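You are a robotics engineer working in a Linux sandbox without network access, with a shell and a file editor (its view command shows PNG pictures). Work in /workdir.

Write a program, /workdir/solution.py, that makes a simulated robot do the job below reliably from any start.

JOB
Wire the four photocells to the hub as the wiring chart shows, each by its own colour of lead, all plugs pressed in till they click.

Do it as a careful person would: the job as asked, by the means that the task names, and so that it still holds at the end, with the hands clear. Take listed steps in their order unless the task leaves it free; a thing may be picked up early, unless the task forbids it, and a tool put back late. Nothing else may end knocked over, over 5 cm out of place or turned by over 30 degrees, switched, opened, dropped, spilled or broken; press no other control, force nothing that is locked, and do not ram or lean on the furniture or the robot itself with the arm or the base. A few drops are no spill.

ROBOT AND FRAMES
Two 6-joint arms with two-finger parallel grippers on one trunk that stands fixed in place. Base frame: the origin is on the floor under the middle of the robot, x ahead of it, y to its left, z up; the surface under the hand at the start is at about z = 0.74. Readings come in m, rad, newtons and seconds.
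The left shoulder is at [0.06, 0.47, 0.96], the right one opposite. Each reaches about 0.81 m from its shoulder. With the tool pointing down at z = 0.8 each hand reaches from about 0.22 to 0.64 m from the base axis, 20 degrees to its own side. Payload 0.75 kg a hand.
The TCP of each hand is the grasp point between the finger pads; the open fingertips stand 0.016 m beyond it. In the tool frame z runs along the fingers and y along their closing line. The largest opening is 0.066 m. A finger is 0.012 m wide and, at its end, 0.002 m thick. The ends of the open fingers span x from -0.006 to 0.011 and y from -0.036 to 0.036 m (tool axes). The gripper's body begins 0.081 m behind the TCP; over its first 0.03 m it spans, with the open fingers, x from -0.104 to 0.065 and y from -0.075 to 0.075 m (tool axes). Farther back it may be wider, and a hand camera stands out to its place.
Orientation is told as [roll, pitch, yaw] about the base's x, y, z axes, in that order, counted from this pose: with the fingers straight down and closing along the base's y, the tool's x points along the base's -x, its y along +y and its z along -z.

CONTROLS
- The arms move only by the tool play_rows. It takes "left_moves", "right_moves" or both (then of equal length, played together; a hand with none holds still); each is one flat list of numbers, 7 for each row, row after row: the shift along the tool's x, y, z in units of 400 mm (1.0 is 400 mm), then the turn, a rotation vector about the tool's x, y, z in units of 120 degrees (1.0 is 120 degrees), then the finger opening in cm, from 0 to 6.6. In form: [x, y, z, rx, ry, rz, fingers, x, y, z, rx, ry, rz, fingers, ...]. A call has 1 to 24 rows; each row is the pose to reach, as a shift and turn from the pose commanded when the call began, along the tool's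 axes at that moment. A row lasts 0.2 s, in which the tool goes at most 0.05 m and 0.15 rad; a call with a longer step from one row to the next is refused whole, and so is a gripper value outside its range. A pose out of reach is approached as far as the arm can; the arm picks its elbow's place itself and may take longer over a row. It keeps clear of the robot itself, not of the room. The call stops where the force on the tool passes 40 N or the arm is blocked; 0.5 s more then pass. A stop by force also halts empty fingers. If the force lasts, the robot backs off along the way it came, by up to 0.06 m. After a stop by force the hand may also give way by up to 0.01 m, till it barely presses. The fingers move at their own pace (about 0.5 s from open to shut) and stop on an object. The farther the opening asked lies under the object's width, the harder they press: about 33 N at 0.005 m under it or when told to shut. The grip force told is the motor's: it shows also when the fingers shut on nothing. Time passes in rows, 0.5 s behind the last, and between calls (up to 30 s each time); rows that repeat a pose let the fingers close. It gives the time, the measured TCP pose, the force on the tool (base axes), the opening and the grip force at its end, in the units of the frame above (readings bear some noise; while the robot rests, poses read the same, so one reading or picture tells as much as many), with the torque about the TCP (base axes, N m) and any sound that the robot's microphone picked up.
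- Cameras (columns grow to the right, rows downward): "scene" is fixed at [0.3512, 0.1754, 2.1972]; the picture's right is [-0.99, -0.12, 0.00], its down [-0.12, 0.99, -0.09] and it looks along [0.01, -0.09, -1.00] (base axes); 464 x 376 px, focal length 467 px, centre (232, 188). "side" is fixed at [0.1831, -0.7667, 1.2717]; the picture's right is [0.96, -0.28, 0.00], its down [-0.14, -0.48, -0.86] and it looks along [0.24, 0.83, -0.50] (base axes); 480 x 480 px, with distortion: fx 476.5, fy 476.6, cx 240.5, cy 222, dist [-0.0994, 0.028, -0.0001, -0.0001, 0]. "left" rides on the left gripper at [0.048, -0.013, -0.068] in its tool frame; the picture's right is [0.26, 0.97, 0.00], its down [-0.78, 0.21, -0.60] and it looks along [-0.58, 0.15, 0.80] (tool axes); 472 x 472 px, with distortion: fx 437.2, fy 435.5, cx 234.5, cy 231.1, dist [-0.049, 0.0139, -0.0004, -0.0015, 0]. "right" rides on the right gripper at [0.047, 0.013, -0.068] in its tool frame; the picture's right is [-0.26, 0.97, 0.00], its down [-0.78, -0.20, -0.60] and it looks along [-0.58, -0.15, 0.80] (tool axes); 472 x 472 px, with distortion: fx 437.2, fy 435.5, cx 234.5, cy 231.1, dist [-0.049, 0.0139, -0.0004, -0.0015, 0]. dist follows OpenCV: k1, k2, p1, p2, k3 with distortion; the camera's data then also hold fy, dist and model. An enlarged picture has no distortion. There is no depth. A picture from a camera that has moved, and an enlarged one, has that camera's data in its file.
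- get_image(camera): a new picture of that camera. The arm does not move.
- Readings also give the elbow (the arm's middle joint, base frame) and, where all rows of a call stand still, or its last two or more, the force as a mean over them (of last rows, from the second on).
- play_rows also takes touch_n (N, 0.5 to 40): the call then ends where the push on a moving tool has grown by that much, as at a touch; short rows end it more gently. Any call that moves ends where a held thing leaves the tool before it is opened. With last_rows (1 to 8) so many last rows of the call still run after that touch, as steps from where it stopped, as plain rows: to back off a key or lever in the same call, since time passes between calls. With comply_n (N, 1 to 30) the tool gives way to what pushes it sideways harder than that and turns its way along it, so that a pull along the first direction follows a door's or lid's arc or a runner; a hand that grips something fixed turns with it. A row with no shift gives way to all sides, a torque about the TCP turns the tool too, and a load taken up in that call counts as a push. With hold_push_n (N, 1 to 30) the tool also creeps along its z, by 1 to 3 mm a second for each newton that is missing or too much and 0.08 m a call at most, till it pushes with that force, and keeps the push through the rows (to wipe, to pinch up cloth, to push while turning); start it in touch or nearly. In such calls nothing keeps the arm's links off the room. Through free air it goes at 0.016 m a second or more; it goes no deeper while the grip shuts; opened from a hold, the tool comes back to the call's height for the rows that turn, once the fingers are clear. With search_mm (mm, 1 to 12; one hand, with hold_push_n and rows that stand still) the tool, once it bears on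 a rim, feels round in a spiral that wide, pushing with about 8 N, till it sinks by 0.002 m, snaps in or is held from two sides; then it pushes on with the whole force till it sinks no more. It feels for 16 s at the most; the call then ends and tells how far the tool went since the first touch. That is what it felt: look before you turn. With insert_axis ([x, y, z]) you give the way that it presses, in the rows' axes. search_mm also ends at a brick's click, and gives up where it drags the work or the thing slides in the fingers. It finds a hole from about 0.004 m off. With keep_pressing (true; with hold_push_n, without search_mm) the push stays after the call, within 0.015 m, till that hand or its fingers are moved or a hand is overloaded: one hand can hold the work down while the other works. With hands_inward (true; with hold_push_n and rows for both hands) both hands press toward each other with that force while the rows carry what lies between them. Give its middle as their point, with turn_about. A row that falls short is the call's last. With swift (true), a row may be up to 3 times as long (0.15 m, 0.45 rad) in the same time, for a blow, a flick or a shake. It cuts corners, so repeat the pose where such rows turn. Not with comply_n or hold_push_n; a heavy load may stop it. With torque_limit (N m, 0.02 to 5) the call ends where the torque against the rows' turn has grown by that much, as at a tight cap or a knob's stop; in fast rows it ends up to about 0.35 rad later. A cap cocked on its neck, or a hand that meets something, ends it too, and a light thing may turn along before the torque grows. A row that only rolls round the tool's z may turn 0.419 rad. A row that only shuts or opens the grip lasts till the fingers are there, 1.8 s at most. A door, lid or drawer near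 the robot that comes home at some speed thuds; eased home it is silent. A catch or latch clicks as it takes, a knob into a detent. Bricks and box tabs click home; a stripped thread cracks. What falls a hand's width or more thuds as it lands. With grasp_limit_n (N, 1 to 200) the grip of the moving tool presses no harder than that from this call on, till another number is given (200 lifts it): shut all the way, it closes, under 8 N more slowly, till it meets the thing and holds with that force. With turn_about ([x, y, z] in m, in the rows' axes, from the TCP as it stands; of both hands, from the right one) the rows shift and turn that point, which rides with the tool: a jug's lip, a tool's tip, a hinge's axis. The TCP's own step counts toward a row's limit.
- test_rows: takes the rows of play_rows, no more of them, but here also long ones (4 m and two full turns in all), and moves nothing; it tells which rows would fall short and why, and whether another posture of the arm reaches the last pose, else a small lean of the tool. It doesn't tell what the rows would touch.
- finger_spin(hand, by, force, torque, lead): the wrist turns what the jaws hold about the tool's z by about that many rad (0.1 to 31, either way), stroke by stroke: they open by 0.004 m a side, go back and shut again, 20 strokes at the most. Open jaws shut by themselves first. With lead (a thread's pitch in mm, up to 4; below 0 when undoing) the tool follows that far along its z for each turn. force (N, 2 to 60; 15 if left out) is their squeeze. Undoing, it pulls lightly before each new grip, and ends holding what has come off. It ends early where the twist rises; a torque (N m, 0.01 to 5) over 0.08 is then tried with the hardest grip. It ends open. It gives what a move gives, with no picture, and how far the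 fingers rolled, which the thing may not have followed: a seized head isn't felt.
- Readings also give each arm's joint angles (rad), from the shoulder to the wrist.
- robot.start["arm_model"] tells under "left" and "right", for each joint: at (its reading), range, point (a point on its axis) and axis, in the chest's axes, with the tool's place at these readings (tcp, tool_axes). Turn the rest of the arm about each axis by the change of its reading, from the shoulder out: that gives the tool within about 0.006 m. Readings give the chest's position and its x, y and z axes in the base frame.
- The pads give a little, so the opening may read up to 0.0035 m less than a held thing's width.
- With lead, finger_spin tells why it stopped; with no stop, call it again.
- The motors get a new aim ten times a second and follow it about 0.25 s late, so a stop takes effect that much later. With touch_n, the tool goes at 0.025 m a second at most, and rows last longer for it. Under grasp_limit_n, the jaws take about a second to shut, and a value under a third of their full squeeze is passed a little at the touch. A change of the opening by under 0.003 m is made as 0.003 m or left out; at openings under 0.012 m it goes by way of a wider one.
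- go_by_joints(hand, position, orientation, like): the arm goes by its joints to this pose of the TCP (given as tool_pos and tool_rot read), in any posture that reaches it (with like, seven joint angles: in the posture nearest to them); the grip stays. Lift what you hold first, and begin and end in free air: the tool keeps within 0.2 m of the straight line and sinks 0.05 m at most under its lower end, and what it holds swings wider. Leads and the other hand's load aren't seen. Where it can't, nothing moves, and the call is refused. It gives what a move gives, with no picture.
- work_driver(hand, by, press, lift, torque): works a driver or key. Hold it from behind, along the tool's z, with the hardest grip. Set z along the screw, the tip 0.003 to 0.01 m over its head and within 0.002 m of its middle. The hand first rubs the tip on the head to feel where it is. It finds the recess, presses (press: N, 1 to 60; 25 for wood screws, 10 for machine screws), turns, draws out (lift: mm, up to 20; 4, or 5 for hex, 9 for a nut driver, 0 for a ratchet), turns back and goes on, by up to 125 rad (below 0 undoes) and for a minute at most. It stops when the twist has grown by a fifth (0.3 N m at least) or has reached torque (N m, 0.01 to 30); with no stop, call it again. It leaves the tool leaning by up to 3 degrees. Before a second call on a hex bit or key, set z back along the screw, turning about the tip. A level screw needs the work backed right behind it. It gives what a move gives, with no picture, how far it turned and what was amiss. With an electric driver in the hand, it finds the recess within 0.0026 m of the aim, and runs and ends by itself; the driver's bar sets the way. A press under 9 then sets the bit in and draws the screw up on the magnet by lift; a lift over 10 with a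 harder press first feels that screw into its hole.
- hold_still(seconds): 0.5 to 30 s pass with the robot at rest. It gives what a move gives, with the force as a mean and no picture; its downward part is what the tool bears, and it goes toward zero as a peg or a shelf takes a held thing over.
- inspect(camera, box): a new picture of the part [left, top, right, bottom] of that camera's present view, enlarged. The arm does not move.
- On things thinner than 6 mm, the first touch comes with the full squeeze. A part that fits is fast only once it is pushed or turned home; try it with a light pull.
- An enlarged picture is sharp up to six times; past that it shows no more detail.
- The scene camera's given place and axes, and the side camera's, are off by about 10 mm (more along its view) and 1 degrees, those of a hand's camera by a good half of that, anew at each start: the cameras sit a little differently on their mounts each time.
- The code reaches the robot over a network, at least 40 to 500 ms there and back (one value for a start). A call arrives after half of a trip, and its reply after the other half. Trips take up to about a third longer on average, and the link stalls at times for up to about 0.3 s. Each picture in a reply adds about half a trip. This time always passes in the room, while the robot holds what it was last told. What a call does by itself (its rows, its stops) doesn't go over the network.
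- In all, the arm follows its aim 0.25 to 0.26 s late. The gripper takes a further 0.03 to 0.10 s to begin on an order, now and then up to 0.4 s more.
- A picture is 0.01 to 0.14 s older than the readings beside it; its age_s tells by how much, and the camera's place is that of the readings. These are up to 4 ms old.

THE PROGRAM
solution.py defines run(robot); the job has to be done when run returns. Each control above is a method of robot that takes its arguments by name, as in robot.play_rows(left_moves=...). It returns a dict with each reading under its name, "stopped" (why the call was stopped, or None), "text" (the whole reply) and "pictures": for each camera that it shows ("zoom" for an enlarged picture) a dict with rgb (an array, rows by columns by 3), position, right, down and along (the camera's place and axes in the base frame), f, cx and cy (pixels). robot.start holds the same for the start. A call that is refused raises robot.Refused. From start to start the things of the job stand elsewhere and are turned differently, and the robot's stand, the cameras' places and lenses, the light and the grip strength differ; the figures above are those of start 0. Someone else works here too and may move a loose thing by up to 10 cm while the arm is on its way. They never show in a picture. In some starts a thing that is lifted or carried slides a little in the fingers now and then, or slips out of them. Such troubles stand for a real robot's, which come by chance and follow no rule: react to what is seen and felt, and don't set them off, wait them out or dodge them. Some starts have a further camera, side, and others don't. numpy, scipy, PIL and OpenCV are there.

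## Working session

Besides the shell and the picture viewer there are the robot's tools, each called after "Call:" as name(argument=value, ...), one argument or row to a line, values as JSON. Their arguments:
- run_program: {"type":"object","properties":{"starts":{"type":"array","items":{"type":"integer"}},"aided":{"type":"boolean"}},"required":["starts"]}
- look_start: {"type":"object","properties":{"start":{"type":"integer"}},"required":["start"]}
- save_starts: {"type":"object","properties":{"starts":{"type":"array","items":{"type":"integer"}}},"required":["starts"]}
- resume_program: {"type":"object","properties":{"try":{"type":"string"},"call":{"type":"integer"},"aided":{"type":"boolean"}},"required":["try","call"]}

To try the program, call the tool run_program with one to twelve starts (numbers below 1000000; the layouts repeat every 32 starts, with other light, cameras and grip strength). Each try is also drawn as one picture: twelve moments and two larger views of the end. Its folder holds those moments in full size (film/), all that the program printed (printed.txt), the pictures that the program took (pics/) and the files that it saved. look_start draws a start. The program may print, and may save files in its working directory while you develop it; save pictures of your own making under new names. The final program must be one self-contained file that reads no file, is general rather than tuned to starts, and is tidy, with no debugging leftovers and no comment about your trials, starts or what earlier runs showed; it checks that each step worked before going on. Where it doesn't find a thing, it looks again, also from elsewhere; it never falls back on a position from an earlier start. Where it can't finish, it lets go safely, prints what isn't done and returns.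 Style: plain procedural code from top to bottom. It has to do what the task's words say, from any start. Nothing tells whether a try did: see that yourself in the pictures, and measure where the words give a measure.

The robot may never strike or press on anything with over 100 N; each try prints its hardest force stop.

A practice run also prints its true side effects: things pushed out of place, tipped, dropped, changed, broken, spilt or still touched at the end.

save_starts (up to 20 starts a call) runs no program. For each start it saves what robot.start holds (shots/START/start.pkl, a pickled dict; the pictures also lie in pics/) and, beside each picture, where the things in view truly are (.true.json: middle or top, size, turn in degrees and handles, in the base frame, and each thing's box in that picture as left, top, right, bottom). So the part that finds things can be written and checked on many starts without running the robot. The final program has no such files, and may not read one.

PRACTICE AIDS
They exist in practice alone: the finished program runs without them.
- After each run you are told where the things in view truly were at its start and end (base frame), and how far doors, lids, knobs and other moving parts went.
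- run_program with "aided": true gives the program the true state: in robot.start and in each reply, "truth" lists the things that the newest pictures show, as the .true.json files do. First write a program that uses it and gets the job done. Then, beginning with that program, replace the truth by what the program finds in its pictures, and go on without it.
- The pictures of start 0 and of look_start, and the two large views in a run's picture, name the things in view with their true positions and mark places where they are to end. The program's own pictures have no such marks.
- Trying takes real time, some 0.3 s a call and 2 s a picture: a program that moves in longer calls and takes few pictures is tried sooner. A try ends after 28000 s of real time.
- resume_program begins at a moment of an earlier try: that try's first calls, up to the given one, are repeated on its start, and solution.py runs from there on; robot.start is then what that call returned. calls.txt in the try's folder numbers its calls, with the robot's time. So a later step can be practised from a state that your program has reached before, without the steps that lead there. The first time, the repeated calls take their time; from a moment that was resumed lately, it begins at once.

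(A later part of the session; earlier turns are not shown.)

```bash
cd /workdir && cat src/00_head.py src/10_geometry.py src/20_arm.py
```

```text
"""Wire the four photocells to the hub as the wiring chart shows."""

from types import SimpleNamespace

import cv2
import numpy as np
from scipy import ndimage
from scipy.optimize import least_squares
from scipy.spatial.transform import Rotation

UP = np.array([0.0, 0.0, 1.0])
FINGERS_DOWN = np.diag([-1.0, 1.0, -1.0])
TABLE_Z = 0.74
SIDE = {"left": 1, "right": -1}
COLOURS = ("red", "green", "blue", "yellow")

# What is known of the robot and the bench; filled in as the job goes on.
known = SimpleNamespace()


class Trouble(Exception):
    """A step did not work."""


# ---------------------------------------------------------------- geometry

def unit(v):
    v = np.asarray(v, float)
    return v / (np.linalg.norm(v, axis=-1, keepdims=True) + 1e-12)


def turn(vector):
    return Rotation.from_rotvec(vector).as_matrix()


def turn_of(R):
    return Rotation.from_matrix(R).as_rotvec()


def pose(R=np.eye(3), p=(0, 0, 0)):
    T = np.eye(4)
    T[:3, :3], T[:3, 3] = R, p
    return T


def inverse(T):
    return pose(T[:3, :3].T, -T[:3, :3].T @ T[:3, 3])


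def apply(T, points):
    return np.asarray(points, float) @ T[:3, :3].T + T[:3, 3]


def shifted(T, by):
    return pose(T[:3, :3], T[:3, 3] + by)


def nudged(T, step):
    """T after a shift (step[:3]) and a turn (step[3:]) in its own axes."""
    return T @ pose(turn(step[3:]), step[:3])


def frame_along(z, p=(0, 0, 0)):
    """Some frame at p with the given z axis."""
    z = unit(z)
    x = unit(np.cross(np.eye(3)[np.argmin(np.abs(z))], z))
    return pose(np.column_stack([x, np.cross(z, x), z]), p)


def swing(a, b):
    """The smallest rotation that takes direction a to direction b."""
    axis = np.cross(unit(a), unit(b))
    return turn(unit(axis) * np.arctan2(np.linalg.norm(axis), unit(a) @ unit(b)))


def angle_between(a, b):
    return np.arccos(np.clip(unit(a) @ unit(b), -1, 1))


def aim(heading, dip):
    """Tool axes: fingers toward heading, dipping below level, camera underneath."""
    z = np.array([np.cos(heading) * np.cos(dip), np.sin(heading) * np.cos(dip), -np.sin(dip)])
    y = np.array([-np.sin(heading), np.cos(heading), 0])
    return np.column_stack([np.cross(y, z), y, z])


def grid(*axes):
    return np.stack(np.meshgrid(*axes, indexing="ij"), -1).reshape(-1, len(axes))


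# ---------------------------------------------------------------- the arms

UPPER_ARM, FOREARM, HAND, ELBOW_BEND = 0.30585, 0.30, 0.1997, 0.19595
JOINTS_LOW = np.array([-3.0, -1.75, 0.45, -2.85, 0.3, -2.85])
JOINTS_HIGH = np.array([3.0, 1.17, 3.0, 2.85, 2.1, 2.85])
DEAD_BAND = np.radians([0.25, 0.52, 0.38, 0.1, 0.05, 0.15])
STIFFNESS = np.array([44, 225, 200, 42, 40, 7.0])  # N m for each rad that a joint is held off its aim


def about_z(a):
    c, s = np.cos(a), np.sin(a)
    return np.array([[c, -s, 0], [s, c, 0], [0, 0, 1]])


def about_y(a):
    c, s = np.cos(a), np.sin(a)
    return np.array([[c, 0, s], [0, 1, 0], [-s, 0, c]])


def shoulder(hand):
    return np.array([0.06, 0.47 * SIDE[hand], 0.96])


def tool_at(hand, q):
    s = -SIDE[hand]
    upper = about_z(s * q[0]) @ about_y(q[1] + ELBOW_BEND)
    fore = about_z(s * q[0]) @ about_y(q[1] + q[2])
    R = fore @ about_z(s * q[3]) @ about_y(q[4]) @ about_z(s * q[5])
    return pose(R, shoulder(hand) + UPPER_ARM * upper[:, 2] + FOREARM * fore[:, 2] + HAND * R[:, 2])


def joints_for(hand, T):
    """Joint angles for a tool pose, elbow up; the arm is stretched where the pose is too far."""
    s, wrist = -SIDE[hand], T[:3, 3] - HAND * T[:3, 2] - shoulder(hand)
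    heading = np.arctan2(wrist[1], wrist[0])
    bend = np.arccos(np.clip((wrist @ wrist - UPPER_ARM ** 2 - FOREARM ** 2) / (2 * UPPER_ARM * FOREARM), -1, 1))
    lean = (np.arctan2(np.hypot(*wrist[:2]), wrist[2])
            - np.arctan2(FOREARM * np.sin(bend), UPPER_ARM + FOREARM * np.cos(bend)))
    M = (about_z(heading) @ about_y(lean + bend)).T @ T[:3, :3]
    return np.array([s * heading, lean - ELBOW_BEND, bend + ELBOW_BEND, s * np.arctan2(M[1, 2], M[0, 2]),
                     np.arccos(np.clip(M[2, 2], -1, 1)), s * np.arctan2(M[2, 1], -M[2, 0])])


def read_tool(hand):
    R = Rotation.from_euler("xyz", known.last[hand + "_tool_rot"]).as_matrix() @ FINGERS_DOWN
    return pose(R, known.last[hand + "_tool_pos"])


def read_joints(hand):
    return np.delete(np.array(known.last[hand + "_joint angles"], float), 2)


def corrected(hand, T, q, offsets):
    """The true pose of a tool that reads T at joint readings q."""
    return tool_at(hand, q + offsets) @ inverse(tool_at(hand, q)) @ T


def tool(hand):
    return corrected(hand, read_tool(hand), read_joints(hand), known.offsets[hand])


def width(hand):
    return known.last[hand + "_width"]


def keep(reply):
    known.last = reply
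    known.clicks += "snap" in str(reply.get("heard"))
    return reply


def rest(seconds=0.5):
    return keep(known.robot.hold_still(seconds=seconds))


def play(steps, **options):
    """Play poses that are given, for each hand, in its present tool frame."""
    moves = {hand + "_moves": [float(v) for D in rows for v in (
        *D[:3, 3] / 0.4, *turn_of(D[:3, :3]) / np.radians(120), 100 * known.opening[hand])]
        for hand, rows in steps.items()}
    return keep(known.robot.play_rows(**moves, **options))


def past_friction(hand, line):
    """Joint angles to ask for along a line: a joint that turns back must first cross its dead band."""
    start, wound, asked = known.wound[hand], known.wound[hand], [line[0]]
    for q, change in zip(line[1:], np.diff(line, axis=0)):
        wound = np.clip(wound + 4 * change, -DEAD_BAND, DEAD_BAND)
        asked.append(q + wound - start)
    known.wound[hand] = wound
    return asked


def longest_step(path):
    """The longest step of a path in metres, with turns counted by a lever of 0.3 m."""
    return max(max(np.linalg.norm(B[:3, 3] - A[:3, 3]), np.linalg.norm(turn_of(A[:3, :3].T @ B[:3, :3])) * 0.3)
               for A, B in zip(path, path[1:]))


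def slopes_of(hand, q, point=(0, 0, 0)):
    """How a point of the tool moves with each joint (3 by 6)."""
    at = apply(tool_at(hand, q), point)
    return np.column_stack([(apply(tool_at(hand, q + 1e-5 * e), point) - at) / 1e-5 for e in np.eye(6)])


def joint_line(hand, first, last, count):
    """Joint angles on the way from first to last, with the TCP going straight and the wrist turning evenly."""
    ends = [tool_at(hand, q)[:3, 3] for q in (first, last)]
    line = np.linspace(first, last, count + 1)
    for q, goal in zip(line, np.linspace(*ends, count + 1)):
        for _ in range(4):
            slopes, miss = slopes_of(hand, q)[:, :3], goal - tool_at(hand, q)[:3, 3]
            q[:3] += np.linalg.solve(slopes.T @ slopes + 0.003 * np.eye(3), slopes.T @ miss)
    return line


def glide(goals, step=0.036):
    """Take one hand or both straight to true poses."""
    ends = {hand: (joints_for(hand, read_tool(hand)), joints_for(hand, T) - known.offsets[hand])
            for hand, T in goals.items()}
    count = 1
    while True:
        lines = {hand: joint_line(hand, *ends[hand], count) for hand in ends}
        longest = max(longest_step([tool_at(hand, q) for q in line]) for hand, line in lines.items())
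        if longest <= step:
            break
        count = int(count * longest / step) + 1
        if count > 300:
            raise Trouble("no way for the arm")
    paths = {hand: [tool_at(hand, q) for q in past_friction(hand, line)] for hand, line in lines.items()}
    for first in range(0, count, 24):
        stopped = play({hand: [inverse(path[first]) @ T for T in path[first + 1:first + 25]]
                        for hand, path in paths.items()})["stopped"]
        if stopped:
            raise Trouble(stopped)


def move(hand, T, step=0.036):
    glide({hand: T}, step)


def move_by(hand, shift, step=0.036):
    move(hand, shifted(tool(hand), shift), step)


def settle(hand, T, within=0.0012, tries=4):
    """Correct the hand's place till it lies at T; the joints' friction holds it off."""
    for _ in range(tries):
        if np.linalg.norm(T[:3, 3] - tool(hand)[:3, 3]) < within:
            break
        move(hand, T, 0.025)
    if np.linalg.norm(T[:3, 3] - tool(hand)[:3, 3]) > 0.008:
        raise Trouble(f"the {hand} hand does not get to its place")


def strain(hand, T):
    """How far a pose lies outside the joints' easy range (below 0: inside), in rad."""
    q = joints_for(hand, T)
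    return np.max([JOINTS_LOW - q, q - JOINTS_HIGH])


def set_fingers(hand, opening):
    known.opening[hand] = opening
    play({hand: [pose()]})


def bear_on(hand, point, forces, done):
    """Push a point of the tool straight down (below 0: pull it up) with one force after the other till done(force).

    The joints are springs, so each is asked past its place by its share of the load;
    a plain move of the tool would push sideways as well.
    """
    start = asked = joints_for(hand, read_tool(hand))
    per_newton = -slopes_of(hand, start, point)[2] / STIFFNESS

    def ask(q, rows):
        reply = play({hand: [inverse(tool_at(hand, asked)) @ tool_at(hand, on_way)
                             for on_way in np.linspace(asked, q, rows + 1)[[*range(1, rows + 1), -1]]]})
        if reply["stopped"]:
            raise Trouble(reply["stopped"])
        return q

    for force in forces:
        asked = ask(start + force * per_newton, 2)
        if done(force):
            break
    ask(joints_for(hand, read_tool(hand)), 4)
    known.wound[hand] = np.zeros(6)
```

```bash
cd /workdir && cat src/30_pictures.py src/40_fingers.py src/45_cameras.py
```

```text
# ---------------------------------------------------------------- pictures

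def as_view(picture, balance=1.0):
    """A picture as a white-balanced pinhole view."""
    rgb, f = picture["rgb"], picture["f"]
    centre = np.array([picture["cx"], picture["cy"]]) - 0.5
    if picture.get("dist") is not None:
        lens = np.array([[f, 0, centre[0]], [0, picture.get("fy", f), centre[1]], [0, 0, 1]])
        ideal = np.array([[f, 0, centre[0]], [0, f, centre[1]], [0, 0, 1]])
        maps = cv2.initUndistortRectifyMap(lens, np.array(picture["dist"], float), None, ideal,
                                           rgb.shape[1::-1], cv2.CV_32FC1)
        rgb = cv2.remap(rgb, *maps, cv2.INTER_CUBIC, borderMode=cv2.BORDER_REPLICATE)
    axes = np.column_stack([picture["right"], picture["down"], picture["along"]])
    return {"rgb": (rgb * balance).astype(np.float32), "f": f, "centre": centre,
            "pose": pose(turn(turn_of(axes)), picture["position"])}


def grey_balance(rgb):
    """Channel gains that make the dull, mid-bright parts of a picture grey."""
    pixels = rgb.reshape(-1, 3)[::7] + 1.0
    top = pixels.max(1)
    dull = pixels[(top > 60) & (top < 245) & (pixels.min(1) > 0.62 * top)]
    if len(dull) < 100:
        return np.ones(3)
    return 1 / np.median(dull / dull.mean(1, keepdims=True), axis=0)


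def project(view, points):
    local = apply(inverse(view["pose"]), points)
    return view["centre"] + view["f"] * local[..., :2] / np.maximum(local[..., 2:], 1e-3)


def rays(view, pixels):
    flat = (np.asarray(pixels, float) - view["centre"]) / view["f"]
    return unit(np.concatenate([flat, np.ones_like(flat[..., :1])], -1)) @ view["pose"][:3, :3].T


def on_level(view, pixels, z):
    eye, d = view["pose"][:3, 3], rays(view, pixels)
    return eye + d * (z - eye[2]) / np.minimum(d[..., 2:], -1e-3)


def in_view(view, pixels, margin=2):
    size = np.array(view["rgb"].shape[1::-1])
    inside = np.all((pixels >= margin) & (pixels <= size - 1 - margin), axis=-1)
    return inside & ~nearest(view["hidden"], pixels) if "hidden" in view else inside


def nearest(image, pixels):
    at = np.clip(pixels + 0.5, 0, np.array(image.shape[1::-1]) - 1).astype(int)
    return image[at[..., 1], at[..., 0]]


def sample(image, pixels):
    """Bilinear values of a one-channel image at pixels (..., 2)."""
    return ndimage.map_coordinates(image, [pixels[..., 1], pixels[..., 0]], order=1, mode="nearest")


def channel(view, name):
    """How light, dark or strongly of one colour each pixel is."""
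    if name not in view:
        r, g, b = cv2.split(cv2.GaussianBlur(view["rgb"], (0, 0), 0.8))
        view.update(zip("rgb", 16 * np.sqrt(np.maximum([r, g, b], 0) + 4)))
        view["light"] = (r + g + b) / 3
        view["dark"] = -view["light"]
        view["top"] = np.maximum(r, np.maximum(g, b))
        view["red"] = r - g - np.abs(g - b)
        view["green"] = g - np.maximum(r, b)
        view["blue"] = np.minimum(b - r, 2.5 * (b - g))
        view["yellow"] = np.minimum(r, g) - b - 0.5 * np.abs(r - g)
        for colour in COLOURS:
            view[colour + " tint"] = 200 * view[colour] / (view["top"] + 25)
    return view[name]


def colour_mask(view, colour):
    return channel(view, colour) > 0.24 * (channel(view, "top") + 25)


# An outline is (points, tangents, channels): points on edges of a model, where
# the named channel is higher on the side to which tangent x line of sight points
# ("any" takes any change across the edge).

def segment(a, b, count, name):
    t = (np.arange(count)[:, None] + 0.5) / count
    a, b = np.asarray(a, float), np.asarray(b, float)
    return a + t * (b - a), np.tile(unit(b - a), (count, 1)), np.full(count, name, "U12")


def arc(centre, radius, angles, name, sense=1):
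    ring = np.column_stack([np.cos(angles), np.sin(angles), 0 * angles])
    return centre + radius * ring, sense * np.cross(UP, ring), np.full(len(angles), name, "U12")


def joined(parts):
    return tuple(np.concatenate(column) for column in zip(*parts))


def edge_pixels(view, T, points, tangents):
    """Pixels of outline points and the normals that point to the higher side."""
    pixels = project(view, apply(T, points))
    along = unit(project(view, apply(T, points + 1e-4 * tangents)) - pixels)
    return pixels, np.column_stack([along[:, 1], -along[:, 0]])


def find_edges(view, pixels, normals, names, reach):
    """Offset along each normal to the best rising edge within reach, and its strength."""
    steps = np.arange(-reach - 2, reach + 2.1, 0.5)
    lines = pixels[:, None] + steps[:, None] * normals[:, None]
    rise = np.zeros(lines.shape[:2])
    for name in set(names):
        slopes = [2 * ndimage.gaussian_filter1d(sample(channel(view, part), lines[names == name]), 2.0, order=1,
                                                mode="nearest") for part in ("rgb" if name == "any" else [name])]
        rise[names == name] = np.sqrt(np.mean(np.square(slopes), axis=0)) if name == "any" else slopes[0]
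    rise, steps = rise[:, 3:-3], steps[4:-4]
    before, middle, after = rise[:, :-2], rise[:, 1:-1], rise[:, 2:]
    peaks = np.where((middle >= before) & (middle > after), middle, 0)
    best = np.arange(len(pixels)), np.argmax(peaks * np.exp(-0.7 * (steps / reach) ** 2), axis=1)
    bend = np.minimum(before[best] - 2 * middle[best] + after[best], -1e-6)
    fine = np.clip(0.25 * (before[best] - after[best]) / bend, -0.5, 0.5)
    return steps[best[1]] + fine, peaks[best]


def fit_outline(view, outline_at, T, slack, reaches, prior=None):
    """Move the pose T till its outline lies on the picture's edges.

    slack is how far each of the six freedoms is expected to lie from prior.
    Returns the pose and the share of the outline in view that found its edge.
    """
    prior = T if prior is None else prior
    slack, share = np.asarray(slack, float), 0.0
    for reach in reaches:
        points, tangents, names = outline_at(T)
        pixels, normals = edge_pixels(view, T, points, tangents)
        seen = in_view(view, pixels, 3)
        if seen.sum() < 12:
            return T, 0.0
        points, pixels, normals, names = points[seen], pixels[seen], normals[seen], names[seen]
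        offsets, strength = find_edges(view, pixels, normals, names, reach)
        trust = np.clip((strength - 0.7) / 2.5, 0, 1)
        slopes = np.column_stack([
            ((project(view, apply(nudged(T, 1e-5 * e), points)) - pixels) * normals).sum(1) / 1e-5
            for e in np.eye(6)])
        away = inverse(prior) @ T
        away = np.r_[away[:3, 3], turn_of(away[:3, :3])]
        step = np.zeros(6)
        for scale in np.geomspace(reach, max(0.6, reach / 5), 6):
            weighted = slopes.T * trust / (1 + ((offsets - slopes @ step) / scale) ** 2) ** 2
            step = np.linalg.solve(weighted @ slopes + np.diag(slack ** -2.0),
                                   weighted @ offsets - away / slack ** 2)
        T = nudged(T, step)
        share = np.mean(trust * (np.abs(offsets - slopes @ step) < 1.5))
    return T, share


def best_shift(view, outline, T, shifts, gap, full=40):
    """Of the shifts of pose T, the one with most contrast across the outline, and that contrast."""
    points, tangents, names = outline
    _, normals = edge_pixels(view, T, points, tangents)
    pixels = project(view, apply(T, points) + shifts[:, None])
    score = np.zeros(len(shifts))
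    for name in set(names):
        at, across, image = pixels[:, names == name], gap * normals[names == name], channel(view, name)
        rise = nearest(image, at + across) - nearest(image, at - across)
        score += (np.tanh(rise / full) * in_view(view, at)).sum(1)
    return shifted(T, shifts[np.argmax(score)]), score.max() / len(points)


# ---------------------------------------------------------------- the fingers

def finger_outline(opening):
    """Edges of both fingertips in the tool frame, as the hand's camera sees them."""
    parts = []
    for s in (1, -1):
        near, far = np.array([0.008, s * opening / 2, 0.016]), np.array([-0.002, s * opening / 2, 0.016])
        outer = near + [0, s * 0.0016, 0]
        for a, b, count in [(outer + 0.03 * np.array([0.2, s * 0.446, -1]), outer, 12),
                            (near - [0.001, 0, 0], far + [0.001, 0, 0], 8),
                            (far, far + 0.035 * np.array([-0.351, s * 0.097, -1]), 12)]:
            parts.append(segment(*((a, b) if s > 0 else (b, a)), count, "dark"))
    return joined(parts)


def fit_mount(views, nominal, opening):
    """The camera's pose in the tool frame, from pictures of the open fingers, and the fit's share."""
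    view = dict(f=views[0]["f"], centre=views[0]["centre"], pose=nominal,
                rgb=np.mean([v["rgb"] for v in views], axis=0))
    outline, span = finger_outline(opening), np.arange(-0.018, 0.0181, 0.0015)
    T, _ = best_shift(view, outline, pose(), grid(span, span, span), 6)
    T, share = fit_outline(view, lambda _: outline, T, [0.02] * 3 + [0.012] * 3, (10, 6, 4, 3))
    return inverse(T) @ nominal, share


def hide_fingers(view, tool, opening):
    """Mark the pixels that the fingers cover."""
    hidden = np.zeros(view["rgb"].shape[:2], np.uint8)
    for s in (1, -1):
        corners = np.array([[0.008, 0, 0.016], [-0.002, 0, 0.016], [0.008, 0.0016, 0.016], [0.019, 0.003, -0.034],
                            [-0.0196, 0.0048, -0.034], [0.018, 0.024, -0.034], [-0.02, 0.06, -0.034]])
        pixels = project(view, apply(tool, (corners + [0, opening / 2, 0]) * [1, s, 1]))
        cv2.fillConvexPoly(hidden, cv2.convexHull(np.clip(pixels, -2e4, 2e4).astype(np.int32)), 1)
    view["hidden"] = cv2.dilate(hidden, np.ones((7, 7), np.uint8)) > 0


# ---------------------------------------------------------------- taking pictures

def take(camera, box=None):
    if box is None:
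        return known.robot.get_image(camera=camera)["pictures"][camera]
    return known.robot.inspect(camera=camera, box=[int(round(b)) for b in box])["pictures"]["zoom"]


def hand_view(hand):
    view = as_view(take(hand), known.balance[hand])
    view["pose"] = tool(hand) @ known.mount[hand]
    hide_fingers(view, tool(hand), width(hand))
    return view


def scene_view(around=None, span=None):
    """The scene camera's view; with around, enlarged so that it spans that many metres there."""
    box = None
    if around is not None:
        whole, size = known.scene, np.array(known.scene["rgb"].shape[1::-1])
        half = min(0.5 * span * whole["f"] / np.linalg.norm(around - whole["pose"][:3, 3]), size.min() / 2)
        middle = np.clip(project(whole, around), half, size - half)
        box = [*(middle - half), *(middle + half)]
    view = as_view(take("scene", box), known.balance["scene"])
    view["pose"] = known.scene_error @ view["pose"]
    return view
```

```bash
cd /workdir && cat src/50_rig.py src/55_plugs.py src/60_survey.py
```

```text
# ---------------------------------------------------------------- the rig

# The rig's frame: on its plate under the middle of the row of ports, x toward the photocells.
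PLATE_Z = TABLE_Z + 0.008
PORTS = np.array([[0, (2.5 - k) * 0.038, 0.038] for k in range(6)])
CELLS = np.array([[0.112, (1.5 - k) * 0.074, 0.074] for k in range(4)])
CELL_NAMES = ("LANE", "WIDE", "PUSHER", "OUTFEED")
PORT_NAMES = tuple(f"port {k + 1}" for k in range(6))
SOCKETS = dict(zip(CELL_NAMES + PORT_NAMES, (*CELLS, *PORTS)))
HOLE_RADIUS = 0.00316


def socket_place(name):
    return apply(known.rig, SOCKETS[name])


def rig_outline(eye, with_holes=True):
    """Edges of labels, photocells, hub and socket holes, as seen from eye (in the rig's frame)."""
    parts = []
    for x, y, top in CELLS:
        label = [[0.0662, y - 0.0339, 0], [0.0861, y - 0.0339, 0], [0.0861, y + 0.0339, 0], [0.0662, y + 0.0339, 0]]
        parts += [segment(label[k], label[(k + 1) % 4], 5 if k % 2 else 3, "yellow") for k in range(4)]
        spot = [[0.111, y + 0.011, 0], [0.1013, y + 0.011, 0], [0.1013, y - 0.011, 0], [0.111, y - 0.011, 0]]
        parts += [segment(a, b, 2, "red") for a, b in zip(spot, spot[1:])]
        across = unit(np.cross(UP, [x, y, 0] - eye))
        for s in (1, -1):
            for radius, low, high, name in [(0.00767, top - 0.009, top - 0.002, "dark"), (0.0087, 0.016, 0.026, "red")]:
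                foot = [x, y, 0] + s * radius * across
                parts.append(segment(*[foot + high * UP, foot + low * UP][::s], 2, name))
    if with_holes:
        parts += [arc(socket, HOLE_RADIUS, np.arange(10) * np.pi / 5, "dark") for socket in SOCKETS.values()]
    parts.append(segment([0.0144, -0.12, 0.0263], [0.0144, 0.12, 0.0263], 8, "dark"))
    for s in (1, -1):
        z = 0 if s * eye[1] > 0.1245 else 0.0263
        parts.append(segment(*[[0.012, s * 0.1245, z], [-0.03, s * 0.1245, z]][::s], 4, "dark"))
    return joined(parts)


def rig_outline_for(view, with_holes=True):
    return lambda T: rig_outline(apply(inverse(T), view["pose"][:3, 3]), with_holes)


def rig_from_above(view, guess, reach):
    """The rig's pose within reach of a guess in a view from far above, and the fit's share."""
    pixel = np.linalg.norm(guess[:3, 3] - view["pose"][:3, 3]) / view["f"]
    span, best = np.arange(-reach, reach, 3 * pixel), (None, -1)
    for yaw in np.arange(-0.15, 0.16, 0.03):
        T = guess @ pose(about_z(yaw))
        found = best_shift(view, rig_outline_for(view, False)(T), T, grid(span, span, [0]), 2.5)
        best = max(best, found, key=lambda f: f[1])
    return fit_outline(view, rig_outline_for(view), best[0], [0.01, 0.01, 0.003, 0.003, 0.003, 0.05], (4, 3, 2))


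def rig_from_near(view, guess, wide):
    """The rig's pose in a hand's view, and the fit's share; wide searches far around the guess."""
    span, slack, fits = np.arange(-0.048, 0.049, 0.004), [0.02] * 3 + [0.06] * 3, []
    for yaw in (-0.09, -0.045, 0, 0.045, 0.09) if wide else (0,):
        T = guess @ pose(about_z(yaw))
        if wide:
            T, _ = best_shift(view, rig_outline_for(view, False)(T), T, grid(span, span, span[6:19:3]), 6)
        T, _ = fit_outline(view, rig_outline_for(view, False), T, slack, (12, 10, 8, 6))
        fits.append(fit_outline(view, rig_outline_for(view), T, slack, (5, 4, 3)))
    return max(fits, key=lambda f: f[1])


def note_sighting(hand, view, T):
    """Keep where the rig's edges lie in a hand's view, for calibrate."""
    points, tangents, names = rig_outline_for(view)(T)
    pixels, normals = edge_pixels(view, T, points, tangents)
    offsets, strength = find_edges(view, pixels, normals, names, 3)
    good = in_view(view, pixels, 5) & (strength > 2.5) & (np.abs(offsets) < 2)
    known.sightings.append(dict(hand=hand, tool=read_tool(hand), joints=read_joints(hand), f=view["f"],
                                centre=view["centre"], points=points[good], normals=normals[good],
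                                pixels=(pixels + offsets[:, None] * normals)[good]))


def calibrate():
    """Fit the rig's place, the joints' zero errors and the cameras' mounts to all sightings."""
    spread = np.r_[0.05, 0.05, 0.001, 0.1,
                   np.tile([0.02, 0.01, 0.01, 0.05, 0.05, 0.05] + [0.0007] * 3 + [0.005] * 3, 2)]

    def unpack(x):
        x = x * spread
        arms = dict(zip(SIDE, x[4:].reshape(2, 12)))
        return (nudged(known.rig_guess, [*x[:3], 0, 0, x[3]]), {hand: arms[hand][:6] for hand in SIDE},
                {hand: nudged(known.finger_mount[hand], arms[hand][6:]) for hand in SIDE})

    def misfit(x):
        rig, offsets, mounts = unpack(x)
        errors = [x]
        for seen in known.sightings:
            hand = seen["hand"]
            camera = corrected(hand, seen["tool"], seen["joints"], offsets[hand]) @ mounts[hand]
            pixels = project(dict(seen, pose=camera), apply(rig, seen["points"]))
            errors.append(((pixels - seen["pixels"]) * seen["normals"]).sum(1) / 6)
        return np.concatenate(errors)

    fit = least_squares(misfit, known.calibration)
    known.calibration = fit.x
    known.rig, known.offsets, known.mount = unpack(fit.x)
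    return 6 * np.sqrt(np.mean(fit.fun[len(spread):] ** 2))


# ---------------------------------------------------------------- seeing plugs

# A plug's frame: in the middle of its body, z toward the pin.
PLUG_RADIUS, PLUG_FACE, PLUG_TIP = 0.00628, 0.015, 0.025
LYING_Z, CORD_Z = TABLE_Z + PLUG_RADIUS, TABLE_Z + 0.0025
NECK = 0.055  # how far behind a plug's middle its cord is held
WORKTOP = ([0.15, -0.75, 0], [0.75, 0.75, 1])

# Spots (along, across) that show the lead's colour, and spots around the plug that don't.
ON_PLUG = np.r_[grid([-0.012, -0.007, -0.002, 0.003], [-0.0045, 0, 0.0045]), grid([-0.017, -0.021, -0.025], [0])]
OFF_PLUG = np.r_[grid([-0.011, -0.003, 0.005, 0.013], [-0.0085, 0.0085]), grid([-0.02, -0.024], [-0.006, 0.006]),
                 grid([0.0205], [-0.003, 0, 0.003]), grid([0.026], [0])]
RIBBED = grid([0.008, 0.012], [-0.004, -0.002, 0, 0.002, 0.004])
ON_CORD = grid(np.arange(-0.01, 0.0101, 0.002), [0])
BESIDE_CORD = grid(np.arange(-0.009, 0.0091, 0.003), np.outer([1, -1], [0.006, 0.009, 0.012, 0.015]).ravel())
FAINT = 0.14  # a thin cord shows less colour than a plug


def plug_outline(eye, colour):
    """Edges of a plug's body and boot, as seen from eye (in the plug's frame)."""
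    parts, facing = [], np.arctan2(eye[1], eye[0])
    for r0, z0, r1, z1, count in ((PLUG_RADIUS, -0.013, PLUG_RADIUS, 0.0037, 8), (0.003, -0.024, 0.0036, -0.019, 3)):
        for s in (1, -1):
            out = about_z(facing + s * np.arccos(min(1, r0 / np.hypot(*eye[:2]))))[:, 0]
            parts.append(segment(*[r0 * out + z0 * UP, r1 * out + z1 * UP][::s], count, colour))
    for z, radius, s in ((PLUG_FACE, 0.00606, 1), (-0.0145, 0.0059, -1)):
        beyond = s * (eye[2] - z) > 0
        angles = facing + np.pi * beyond + np.radians([-64, -55, -46, 46, 55, 64])
        parts.append(arc(z * UP, radius, angles, colour, s if beyond else -s))
    parts.append(arc(0.00475 * UP, PLUG_RADIUS, facing + np.radians(np.linspace(-55, 55, 10)), colour, -1))
    return joined(parts)


def colour_share(view, colour, strong=0.3):
    """From 0 to 1, how surely each pixel has the colour."""
    return np.clip(channel(view, colour) / (strong * (channel(view, "top") + 25)) - 0.25, 0, 1)


def values_at(view, image, centres, axes, spots, unseen):
    """An image's values at spots (along, across) around each of some centres with their axes."""
    across = unit(np.cross(axes, centres - view["pose"][:3, 3]))
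    pixels = project(view, centres[:, None] + spots[:, :1] * axes[:, None] + spots[:, 1:] * across[:, None])
    return np.where(in_view(view, pixels, 0), nearest(image, pixels), unseen)


def likeliest_plug(view, colour, centres, axes):
    """Of all these centres with all these axes, the pose that looks most like a plug, and its score (to 1)."""
    share = colour_share(view, colour)
    centres, axes = np.repeat(centres, len(axes), 0), np.tile(axes, (len(centres), 1))
    on, off, ribbed = [values_at(view, share, centres, axes, spots, unseen).mean(1)
                       for spots, unseen in ((ON_PLUG, 0.3), (OFF_PLUG, 0.1), (RIBBED, 0.3))]
    score = on - off - 0.5 * np.maximum(0, 0.3 - ribbed)
    best = np.argmax(score)
    return frame_along(axes[best], centres[best]), score[best]


def fit_plug(view, colour, T, shift=0.01, tilt=0.3):
    """A plug's exact pose in a near view, and the fit's share."""
    return fit_outline(view, lambda P: plug_outline(apply(inverse(P), view["pose"][:3, 3]), colour), T,
                       [shift] * 3 + [tilt, tilt, 0.001], (9, 6, 4, 3, 3))


def level_directions(count):
    angles = np.arange(count) * 2 * np.pi / count
    return np.column_stack([np.cos(angles), np.sin(angles), 0 * angles])


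def thick_spots(view, colour, distance):
    """Pixels in the middle of coloured patches that are thicker than a cord."""
    depth = cv2.distanceTransform(colour_mask(view, colour).astype(np.uint8), cv2.DIST_L2, 5)
    patches, count = ndimage.label(depth > 0.0036 * view["f"] / distance)
    return [np.array(spot[::-1]) for spot in ndimage.center_of_mass(depth, patches, range(1, count + 1))]


def lying_plugs(view, colour):
    """Poses of the plugs of one colour that lie in a view, as if on the table."""
    eye, span, found = view["pose"][:3, 3], np.arange(-0.009, 0.0091, 0.0015), []
    distance = np.linalg.norm(on_level(view, view["centre"], LYING_Z) - eye)
    for spot in thick_spots(view, colour, distance):
        place = on_level(view, spot, LYING_Z)
        if np.linalg.norm(place - eye) < 2 * distance:
            T, score = likeliest_plug(view, colour, place + grid(span, span, [0]), level_directions(36))
            if score > 0.62 and all(np.linalg.norm(T[:3, 3] - other[:3, 3]) > 0.012 for other in found):
                found.append(T)
    return found


def hanging_plug(view, colour, guess, reach):
    """The pose of the plug that hangs within reach of a guess, or None."""
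    eye, span, best = view["pose"][:3, 3], np.arange(-0.006, 0.0061, 0.002), (None, 0.5)
    distance = np.linalg.norm(guess - eye)
    for spot in thick_spots(view, colour, distance + reach):
        ray = rays(view, spot)
        places = eye + np.linspace(max(0.05, distance - reach), distance + reach, 15)[:, None] * ray
        places = places[np.linalg.norm(places - guess, axis=1) < reach + 0.006]
        if len(places):
            centres = (places[:, None] + grid(span, 2 * span, [0]) @ view["pose"][:3, :3].T).reshape(-1, 3)
            axes = np.array([turn(lean * ray) @ -UP for lean in np.arange(-0.6, 0.61, 0.2)])
            best = max(best, likeliest_plug(view, colour, centres, axes), key=lambda found: found[1])
    if best[0] is None:
        return None
    T, share = fit_plug(view, colour, best[0])
    log("hanging", T[:3, 3], T[:3, 2], best[1], share)  #D
    return T if share > 0.5 else None


def lying_cords(view, colour):
    """Frames (z along the cord) of places where a cord of one colour lies with no other cord or plug beside it."""
    share = colour_share(view, colour, FAINT)
    depth = cv2.GaussianBlur(cv2.distanceTransform((share > 0.6).astype(np.uint8), cv2.DIST_L2, 5), (0, 0), 1)
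    ridge = np.argwhere((depth > 0.4) & (depth >= ndimage.maximum_filter(depth, 3) - 0.15))[:, ::-1]
    places = on_level(view, ridge, CORD_Z)
    places = places[np.unique(np.round(places / 0.004), axis=0, return_index=True)[1]]
    places = places[np.all((places > WORKTOP[0]) & (places < WORKTOP[1]), axis=1)]
    if not len(places):
        return []
    directions = level_directions(48)[:24]
    on = np.array([values_at(view, share, places, np.tile(d, (len(places), 1)), ON_CORD, 0).mean(1)
                   for d in directions])
    doubled = np.exp(2j * np.arange(24) * np.pi / 24) @ on ** 4
    axes = np.column_stack([np.cos(np.angle(doubled) / 2), np.sin(np.angle(doubled) / 2), np.zeros(len(places))])
    any_lead = np.max([colour_share(view, name, FAINT if name != colour else 0.2) for name in COLOURS], axis=0)
    alone = values_at(view, any_lead, places, axes, BESIDE_CORD, 0).max(1) < 0.5
    return [frame_along(axis, place) for axis, place, good in zip(axes, places, alone & (on.max(0) > 0.6)) if good]


def neck_of(view, colour, plug, cords):
    """Of these places on a cord, the one that lies a neck's length behind a plug (z toward it), or None."""
    share, boot = colour_share(view, colour, FAINT), apply(plug, -0.026 * UP)
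    for T in sorted(cords, key=lambda T: np.linalg.norm(T[:3, 3] - apply(plug, -NECK * UP))):
        if np.linalg.norm(T[:3, 3] - apply(plug, -NECK * UP)) < 0.018:
            between = values_at(view, share, np.linspace(boot, T[:3, 3], 12), np.tile(plug[:3, 2], (12, 1)),
                                grid([0], [-0.002, 0, 0.002]), 0)
            if between.max(1).min() > 0.3:
                return frame_along(np.sign(T[:3, 2] @ plug[:3, 2]) * T[:3, 2], T[:3, 3])
    return None


def held_plug(hand, colour):
    """The pose of the plug between the fingers, in the tool frame."""
    held = known.held[hand]
    view = dict(known.lens[hand], pose=known.mount[hand])  #D
    u = np.clip(project(view, apply(held, [0, 0, 0.002])), 130, 340)  #D
    TAG[0] = "held " + colour; take(hand); take(hand, [*(u - 130), *(u + 130)]); TAG[0] = ""  #D
    return held


# ---------------------------------------------------------------- getting to know the bench

OPEN = 0.066


def park_pose(hand):
    return pose(aim(0, np.pi / 2), [0.27, 0.57 * SIDE[hand], 1.0])


def begin(robot):
    known.robot, known.last = robot, robot.start
    known.opening = {hand: OPEN for hand in SIDE}
    known.offsets = {hand: np.zeros(6) for hand in SIDE}
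    known.wound = {hand: np.zeros(6) for hand in SIDE}
    known.balance = {name: grey_balance(picture["rgb"]) for name, picture in robot.start["pictures"].items()}
    known.finger_mount, known.sightings, known.calibration = {}, [], np.zeros(28)
    known.lens = {name: as_view(picture) for name, picture in robot.start["pictures"].items()}
    known.scene_error, known.chart, known.seated, known.clicks = pose(), None, {}, 0
    known.grip, known.held = {hand: None for hand in SIDE}, {}


def find_mounts():
    """Park the hands, and find each hand's camera from how it sees the open fingers on the way."""
    views = {hand: [as_view(known.robot.start["pictures"][hand])] for hand in SIDE}
    nominal = {hand: inverse(read_tool(hand)) @ views[hand][0]["pose"] for hand in SIDE}
    for shift in ([0.1, 0, 0], [0.05, 0, -0.08], [0, 0, 0]):
        glide({hand: shifted(park_pose(hand), shift) for hand in SIDE})
        for hand in SIDE:
            views[hand].append(as_view(take(hand)))
    for hand in SIDE:
        known.finger_mount[hand], share = fit_mount(views[hand], nominal[hand], width(hand))
        if share < 0.5:
            raise Trouble(f"the {hand} camera does not show its fingers")
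    known.mount = dict(known.finger_mount)


def find_rig():
    """Find the rig in the scene camera. Returns the enlarged view of it."""
    picture = take("scene")
    known.balance["scene"] = grey_balance(picture["rgb"])
    known.scene = as_view(picture, known.balance["scene"])
    rig = pose(p=[0.37, 0, PLATE_Z])
    for span, reach in ((0.75, 0.25), (0.4, 0.02)):
        view = scene_view(apply(rig, [0.05, 0, 0]), span)
        rig, share = rig_from_above(view, pose(p=rig[:3, 3]), reach)
    if share < 0.4:
        raise Trouble("the rig is not in view")
    known.rig = known.rig_guess = pose(about_z(turn_of(rig[:3, :3])[2]), [*rig[:2, 3], PLATE_Z])
    return view, rig


def sight_rig(hand, wide=False):
    """Look at the rig with a hand's camera and improve the calibration. Tells whether it was seen."""
    view = hand_view(hand)
    T, share = rig_from_near(view, known.rig, wide)
    if share < 0.5:
        return False
    note_sighting(hand, view, T)
    calibrate()
    return True


def survey_rig(hand):
    """Look at the rig from several postures, which shows the errors of the arm's readings."""
    seen = 0
    for heading, dip, back, up in ((0.3, 1.57, 0.15, 0.22), (0.9, 1.57, 0.08, 0.19), (1.2, 0.9, 0.2, 0.15),
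                                   (0.8, 1.1, 0.16, 0.15), (0.2, 0.9, 0.15, 0.14), (0.1, 1.2, 0.1, 0.2)):
        heading *= -SIDE[hand]
        T = pose(aim(heading, dip), apply(known.rig, [0.05, 0, up]) - about_z(heading) @ [back, 0, 0])
        glide({hand: T})
        rest()
        seen += sight_rig(hand, wide=seen < 2)
    glide({hand: park_pose(hand)})
    if seen < 3:
        raise Trouble(f"the {hand} camera does not find the rig")


def survey():
    find_mounts()
    view, rig = find_rig()
    for hand in SIDE:
        survey_rig(hand)
    rig, _ = fit_outline(view, rig_outline_for(view), rig, [0.01, 0.01, 0.02, 0.01, 0.01, 0.05], (3, 2, 2))
    known.scene_error = known.rig @ inverse(rig)
    known.scene["pose"] = known.scene_error @ known.scene["pose"]
```

```bash
cd /workdir && cat src/65_room.py src/70_steps.py
```

```text
# ---------------------------------------------------------------- room for the hand

def box_points(low, high, spacing=0.012):
    return grid(*[np.linspace(a, b, int((b - a) / spacing) + 2) for a, b in zip(low, high)])


# The gripper without its fingers, in the tool frame: rail, motor and wrist, bracket.
GRIPPER = np.r_[box_points([-0.026, -0.075, -0.111], [0.026, 0.075, -0.081]),
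                box_points([-0.03, -0.035, -0.22], [0.03, 0.035, -0.111], 0.025),
                box_points([-0.1045, -0.021, -0.115], [-0.03, 0.021, -0.0957], 0.015)]
CAMERA_BODY = box_points([-0.012, -0.012, -0.022], [0.012, 0.012, 0])

# Hub, photocells with their rail, and plate, as boxes in the rig's frame.
RIG_BOXES = [([-0.034, -0.125, 0], [0.015, 0.125, 0.027]), ([-0.008, -0.103, 0], [0.008, 0.103, 0.038]),
             ([0.098, -0.15, 0], [0.158, 0.15, 0.05]), ([-0.048, -0.154, -0.008], [0.16, 0.154, 0])] + [
    ([x - 0.009, y - 0.009, 0], [x + 0.009, y + 0.009, z]) for x, y, z in CELLS]
PLATFORM = ([-0.5, -0.7, 0.77], [0.187, 0.7, 0.832])


def hand_points(hand, opening):
    """Points all over a hand but for its very fingertips, in the tool frame."""
    fingers = [[x, s * (opening / 2 + 0.002 + 0.446 * min(back, 0.05) * out), 0.016 - back]
               for back in np.arange(0.015, 0.09, 0.01) for s in (1, -1) for out in (0, 1)
               for x in (-0.002 - 0.351 * back, 0.008 + 0.2 * back)]
    return np.r_[GRIPPER, apply(known.mount[hand], CAMERA_BODY), fingers]


def box_distance(points, low, high):
    beyond = np.maximum(low - points, points - high)
    return np.min(np.linalg.norm(np.maximum(beyond, 0), axis=-1) + np.minimum(beyond.max(-1), 0))


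def clearance(points, plugged=()):
    """The least distance of points from the rig, the plugs in it, the chart and the robot's platform."""
    boxes = RIG_BOXES + [(SOCKETS[name] - [0.006, 0.006, 0], SOCKETS[name] + [0.006, 0.006, 0.048]) for name in plugged]
    on_rig = apply(inverse(known.rig), points)
    gaps = [box_distance(on_rig, *box) for box in boxes] + [box_distance(points, *PLATFORM)]
    if known.chart is not None:
        gaps.append(box_distance(apply(inverse(known.chart), points), *CHART_BOX))
    return min(gaps)


def ease(hand, T, opening, plugged=()):
    """How well a pose suits the arm and the room: below 0 it won't do, 1 is ample."""
    margin = -strain(hand, T) / 0.35
    if margin < 0:
        return margin
    return min(margin, 1, (clearance(apply(T, hand_points(hand, opening)), plugged) - 0.003) / 0.012)


# ---------------------------------------------------------------- poses for taking and plugging

FINGERTIPS = np.array([[-0.002, 0, 0.016], [0.008, 0, 0.016]])
HANDOVER = np.array([0.32, 0, 0.975])

# A lead is held by a plug, by its neck (the cord just behind a plug) or anywhere on its cord.
# For each: how far behind the plug's middle, how far past it the fingertips reach, and the fingers' lean.
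GRIPS = {"plug": (0.004, 0.008, np.radians(36)), "neck": (NECK, 0.012, np.radians(15))}


def grasp_pose(place, axis, R, depth):
    """The tool pose with axes R in which the fingertips reach that deep past a place on a plug or cord."""
    inward = unit(R[:, 2] - (R[:, 2] @ axis) * axis)
    corner = max(FINGERTIPS @ R.T, key=lambda c: c @ inward)
    return pose(R, place + depth * inward - corner)


def lying_grasp(cord, lean):
    """The tool pose for a cord on the table, with the camera on the side to which the cord's z points."""
    axis = cord[:3, 2]
    R = aim(np.arctan2(-axis[1], -axis[0]), np.pi / 2 + lean)
    return grasp_pose(cord[:3, 3], axis, R, cord[2, 3] - TABLE_Z)


def hanging_grasp(plug, heading, grip):
    """The tool pose for a plug with its pin more or less down, or for its neck."""
    behind, depth, lean = GRIPS[grip]
    axis = plug[:3, 2] if grip == "plug" else unit(plug[:3, 2] - 0.3 * UP)
    R = swing(-UP, axis) @ aim(heading, lean)
    R = R @ about_y(min(0, np.radians(40) + np.arcsin(R[2, 2])))  # any steeper, the gripper would meet the cord
    return grasp_pose(plug[:3, 3] - behind * axis, axis, R, depth)


USUAL_HOLD = inverse(hanging_grasp(frame_along(-UP), 0, "plug")) @ frame_along(-UP)


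def upright_pose(held, tip, heading):
    """The tool pose in which the held plug points down with its tip at a place."""
    R = aim(heading, np.pi / 2 - np.arctan2(held[0, 2], held[2, 2]))
    R = swing(R @ held[:3, 2], -UP) @ R
    return pose(R, tip - R @ apply(held, PLUG_TIP * UP))


def best_heading(hand, rate, inward=0.6):
    """The heading that rates best, with a liking for one turned that far inward, and its rating."""
    rated = [(heading, rate(heading)) for heading in np.radians(np.arange(-110, 111, 5))]
    return max(rated, key=lambda r: r[1] - 0.2 * abs(r[0] + inward * SIDE[hand]))


def plug_in_heading(hand, socket, held, plugged):
    def rate(heading):
        home = upright_pose(held, socket_place(socket) - 0.01 * UP, heading)
        return min(ease(hand, home, 0.024, plugged), -strain(hand, shifted(home, 0.1 * UP)) / 0.25)

    return best_heading(hand, rate)


def carrying_pose(hand, place):
    """The tool pose in which a hand holds a lead out at a place for the other hand."""
    def at(heading):
        return pose(aim(heading, GRIPS["neck"][2]), place)

    bearing = abs(np.arctan2(*(place - shoulder(hand))[1::-1]))
    return at(best_heading(hand, lambda h: min(1, -strain(hand, at(h)) / 0.35), max(1.2, bearing + 0.35))[0])


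# ---------------------------------------------------------------- handling leads

def other(hand):
    return "right" if hand == "left" else "left"


def rise(hand, z):
    if tool(hand)[2, 3] < z - 0.01:
        move_by(hand, (z - tool(hand)[2, 3]) * UP)


def backed_off(T, back, up=0.0):
    return shifted(T, up * UP - back * T[:3, 2])


def park(hand):
    rise(hand, 0.98)
    known.opening[hand] = OPEN
    move(hand, park_pose(hand))


def let_go(hand, opening=0.03):
    """Open the fingers and draw them off the lead."""
    known.grip[hand] = None
    set_fingers(hand, opening)
    move(hand, backed_off(tool(hand), 0.07), 0.02)


def check_grip(hand):
    """Make sure that a hand still has what it took."""
    log("grip", hand, known.grip[hand], width(hand), known.last[hand + "_grip_force"])  #D
    if known.grip[hand] == "plug" and width(hand) < 0.008:
        known.grip[hand] = None
        raise Trouble(f"the {hand} hand has lost the lead")


def close_on(hand, thing, grip):
    """Shut the fingers on a plug or cord, which they bring to the middle between them."""
    set_fingers(hand, 0)
    seen = inverse(tool(hand)) @ thing
    known.grip[hand] = grip
    known.held[hand] = frame_along(seen[:3, 2] * [1, 0, 1], seen[:3, 3] * [1, 0, 1])
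    check_grip(hand)


def ways_to_pick(view, colour, hands):
    """(rating, hand, grip, cord, lean) for the ways in which a lead in a view can be taken off the table."""
    cords = [T for T in lying_cords(view, colour) if clearance(T[None, :3, 3]) > 0.004]
    places = [("cord", frame_along(s * T[:3, 2], T[:3, 3])) for T in cords[::3] for s in (1, -1)]
    necks = [neck_of(view, colour, plug, cords) for plug in lying_plugs(view, colour)] if cords else []
    places += [("neck", T) for T in necks if T is not None]
    ways = []
    for grip, cord in places:
        for hand in hands:
            for lean in np.radians([15, 0, 30]):
                grasp = lying_grasp(cord, lean)
                room = min(ease(hand, grasp, 0.024, known.seated), -strain(hand, shifted(grasp, 0.1 * UP)) / 0.2)
                if room > 0.1:
                    ways.append((room + (grip == "neck") - abs(lean - 0.26), hand, grip, cord, lean))
                if room > 0.9:
                    break
    return ways


def find_lead(colour):
    """The best way to pick up a lead that the scene camera shows."""
    ways = [way for y in (0.42, 0, -0.42)
            for way in ways_to_pick(scene_view(np.array([0.4, y, TABLE_Z]), 0.55), colour, SIDE)]
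    if not ways:
        raise Trouble(f"the {colour} lead is not in view")
    return max(ways, key=lambda way: way[0])


def pick_up(colour, way):
    """Take a lead off the table by its cord."""
    _, hand, grip, cord, lean = way
    log("pick", hand, grip, cord[:3, 3], cord[:3, 2], lean, way[0])  #D
    look = shifted(lying_grasp(cord, lean), 0.045 * cord[:3, 2] + 0.09 * UP)
    known.opening[hand] = OPEN
    move(hand, shifted(look, 0.1 * UP))
    move(hand, look)
    ways = ways_to_pick(hand_view(hand), colour, [hand])
    if not ways:
        raise Trouble(f"the {colour} lead is no longer where it was")
    _, hand, grip, cord, lean = max(ways, key=lambda w: w[0] - 5 * np.linalg.norm(w[3][:3, 2:] - cord[:3, 2:]))
    log("pick", hand, grip, cord[:3, 3], cord[:3, 2], lean)  #D
    grasp = lying_grasp(cord, lean)
    known.opening[hand] = 0.022
    move(hand, shifted(grasp, 0.07 * UP))
    settle(hand, shifted(grasp, 0.012 * UP), 0.002, 3)
    for depth in (0, 0.002):
        move(hand, shifted(grasp, -depth * UP), 0.005)
        log("pick error", tool(hand)[:3, 3] - grasp[:3, 3], known.last[hand + "_ft_force"])  #D
    close_on(hand, cord, grip)
    move_by(hand, 0.06 * UP, 0.015)
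    snap(hand, tag="picked")  #D
    check_grip(hand)


def take_from(hand, colour, guess, reach, grip, bring):
    """Take a plug, or its neck, that the other hand brings to hang near a guess. Tells whether it was seen."""
    plug = frame_along(-UP, guess)
    heading, _ = best_heading(hand, lambda h: min(
        ease(hand, backed_off(hanging_grasp(plug, h, grip), back), OPEN, known.seated) for back in (0, 0.1)))
    forward = about_z(heading)[:, 0]
    known.opening[hand] = OPEN
    rise(hand, 0.95)
    move(hand, shifted(hanging_grasp(plug, heading, "plug"), 0.02 * UP - (0.06 + reach) * forward))
    for holding in bring:
        move(other(hand), holding, 0.025)
        rest(1.5)
        check_grip(other(hand))
        plug = hanging_plug(hand_view(hand), colour, guess, reach)
        if plug is not None:
            break
    else:
        raise Trouble(f"no {colour} plug hangs in view")
    known.opening[hand] = 0.044
    for back in (0.045, 0.022, 0.022, 0.022):
        settle(hand, shifted(hanging_grasp(plug, heading, "plug"), -back * forward), 0.003, 2)
        before, plug = plug, hanging_plug(hand_view(hand), colour, plug[:3, 3], 0.025)
        if plug is None:
            raise Trouble(f"the hanging {colour} plug is out of sight")
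        if back < 0.03 and np.linalg.norm(plug[:3, 3] - before[:3, 3]) < 0.003:
            break
    grasp = hanging_grasp(plug, heading, grip)
    if grip == "neck":
        move(hand, shifted(grasp, -0.03 * forward))
    settle(hand, grasp, 0.0015, 3)
    snap(hand, tag="to close")  #D
    close_on(hand, plug, grip)


def take_far_end(hand, colour, grip):
    """The other hand lifts the lead till its far plug hangs free, and this hand takes that end."""
    holder = other(hand)
    drops = {"plug": [0.365], "neck": [0.33], "cord": [0.33, 0.26, 0.19]}[known.grip[holder]]
    rise(holder, 0.95)
    move(holder, carrying_pose(holder, np.array([0.33, tool(holder)[1, 3], HANDOVER[2] + drops[0]])))
    take_from(hand, colour, HANDOVER, 0.075, grip,
              [carrying_pose(holder, HANDOVER + [-0.02, 0.05 * SIDE[holder], drop]) for drop in drops])
    move_by(holder, -0.05 * UP)


def take_near_end(hand, colour, socket):
    """Take the plug at whose neck the other hand holds a lead that already sits in a socket."""
    away = (HANDOVER - socket_place(socket)) * [1, 1, 0]
    place = socket_place(socket) + unit(away) * min(0.19, np.linalg.norm(away))
    place[2] = HANDOVER[2]
    carrying = carrying_pose(other(hand), place + NECK * UP)
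    take_from(hand, colour, place, 0.035, "plug", [backed_off(carrying, 0.004)])


def plug_in(hand, colour, socket):
    """Press the held plug into a socket till it clicks; the other hand follows if it holds the lead too."""
    held, place, helper = held_plug(hand, colour), socket_place(socket), other(hand)
    heading, rating = plug_in_heading(hand, socket, held, known.seated)
    log("plug in", hand, socket, np.degrees(heading), rating, held[:3, 3], held[:3, 2])  #D
    goals = {hand: upright_pose(held, place * [1, 1, 0] + (PLATE_Z + 0.17) * UP, heading)}
    if known.grip[helper]:
        goals[helper] = carrying_pose(helper, place * [1, 1, 0] + [-0.06, 0.18 * SIDE[helper], 1.03])
    glide(goals, 0.025)
    move(hand, upright_pose(held, place + 0.025 * UP, heading), 0.015)
    check_grip(hand)
    held = held_plug(hand, colour)
    tip = apply(held, PLUG_TIP * UP)
    move(hand, upright_pose(held, place + 0.011 * UP, heading))
    settle(hand, upright_pose(held, place + 0.005 * UP, heading), 0.001, 4)
    log("tip error", apply(tool(hand), tip) - place)  #D
    look(hand, place, socket)  #D
    for height in (0.001, -0.003):
        move(hand, upright_pose(held, place + height * UP, heading), 0.002)
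        log("tip error", apply(tool(hand), tip) - place, known.last[hand + "_ft_force"])  #D
    clicks = known.clicks

    def done(force):
        depth = place[2] - apply(tool(hand), tip)[2]
        log("  press", force, (1e3 * (apply(tool(hand), tip) - place)).round(1), known.last[hand + "_ft_force"], known.last.get("heard"))  #D
        return known.clicks > clicks or depth > 0.014

    bear_on(hand, tip, np.arange(3, 25, 2.5), done)
    look(hand, place, socket + " end")  #D
    if known.clicks == clicks:
        bear_on(hand, tip, [-4, -8], lambda _: apply(tool(hand), tip)[2] > place[2])
        move_by(hand, 0.03 * UP, 0.01)
        raise Trouble(f"the {colour} plug did not click into {socket}")
    known.seated[socket] = colour
    let_go(hand, 0.024)


def choose_hand(sockets, picker):
    """The hand that is to plug in both ends: if it reaches them well, the one that does not pick the lead up."""
    def rate(hand):
        return min(plug_in_heading(hand, socket, USUAL_HOLD, [*known.seated, *sockets[:k]])[1]
                   for k, socket in enumerate(sockets))

    log("hands", {hand: rate(hand) for hand in SIDE})  #D
    return max(SIDE, key=lambda hand: rate(hand) + 0.3 * (hand != picker))


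def next_step(hand, colour, sockets):
    """Do the next thing for a lead, going by what the hands hold and what is plugged in."""
    helper, empty = other(hand), [socket for socket in sockets if socket not in known.seated]
    mine, theirs = known.grip[hand], known.grip[helper]
    log("STEP", colour, hand, mine, theirs, empty)  #D
    if mine == "plug" and len(empty) == 1:
        plug_in(hand, colour, empty[0])
    elif mine == "plug" and theirs == "neck":
        plug_in(hand, colour, empty[0])
    elif mine and theirs:
        let_go(helper if mine == "plug" else hand)
    elif mine:
        take_far_end(helper, colour, "neck")
    elif theirs and len(empty) == 1:
        take_near_end(hand, colour, sockets[0])
        let_go(helper)
        park(helper)
    elif theirs:
        take_far_end(hand, colour, "plug")
    elif len(empty) == 1:
        raise Trouble("unplug")
    else:
        pick_up(colour, find_lead(colour))


def wire(colour, sockets):
    """Join two sockets with the lead of one colour."""
    way = find_lead(colour)
    hand, troubles = choose_hand(sockets, way[1]), 0
    while not all(socket in known.seated for socket in sockets):
        try:
            next_step(hand, colour, sockets)
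        except Trouble as trouble:
            log("TROUBLE", trouble)  #D
            troubles += 1
            if troubles > 1:
                raise
    park(hand)
```

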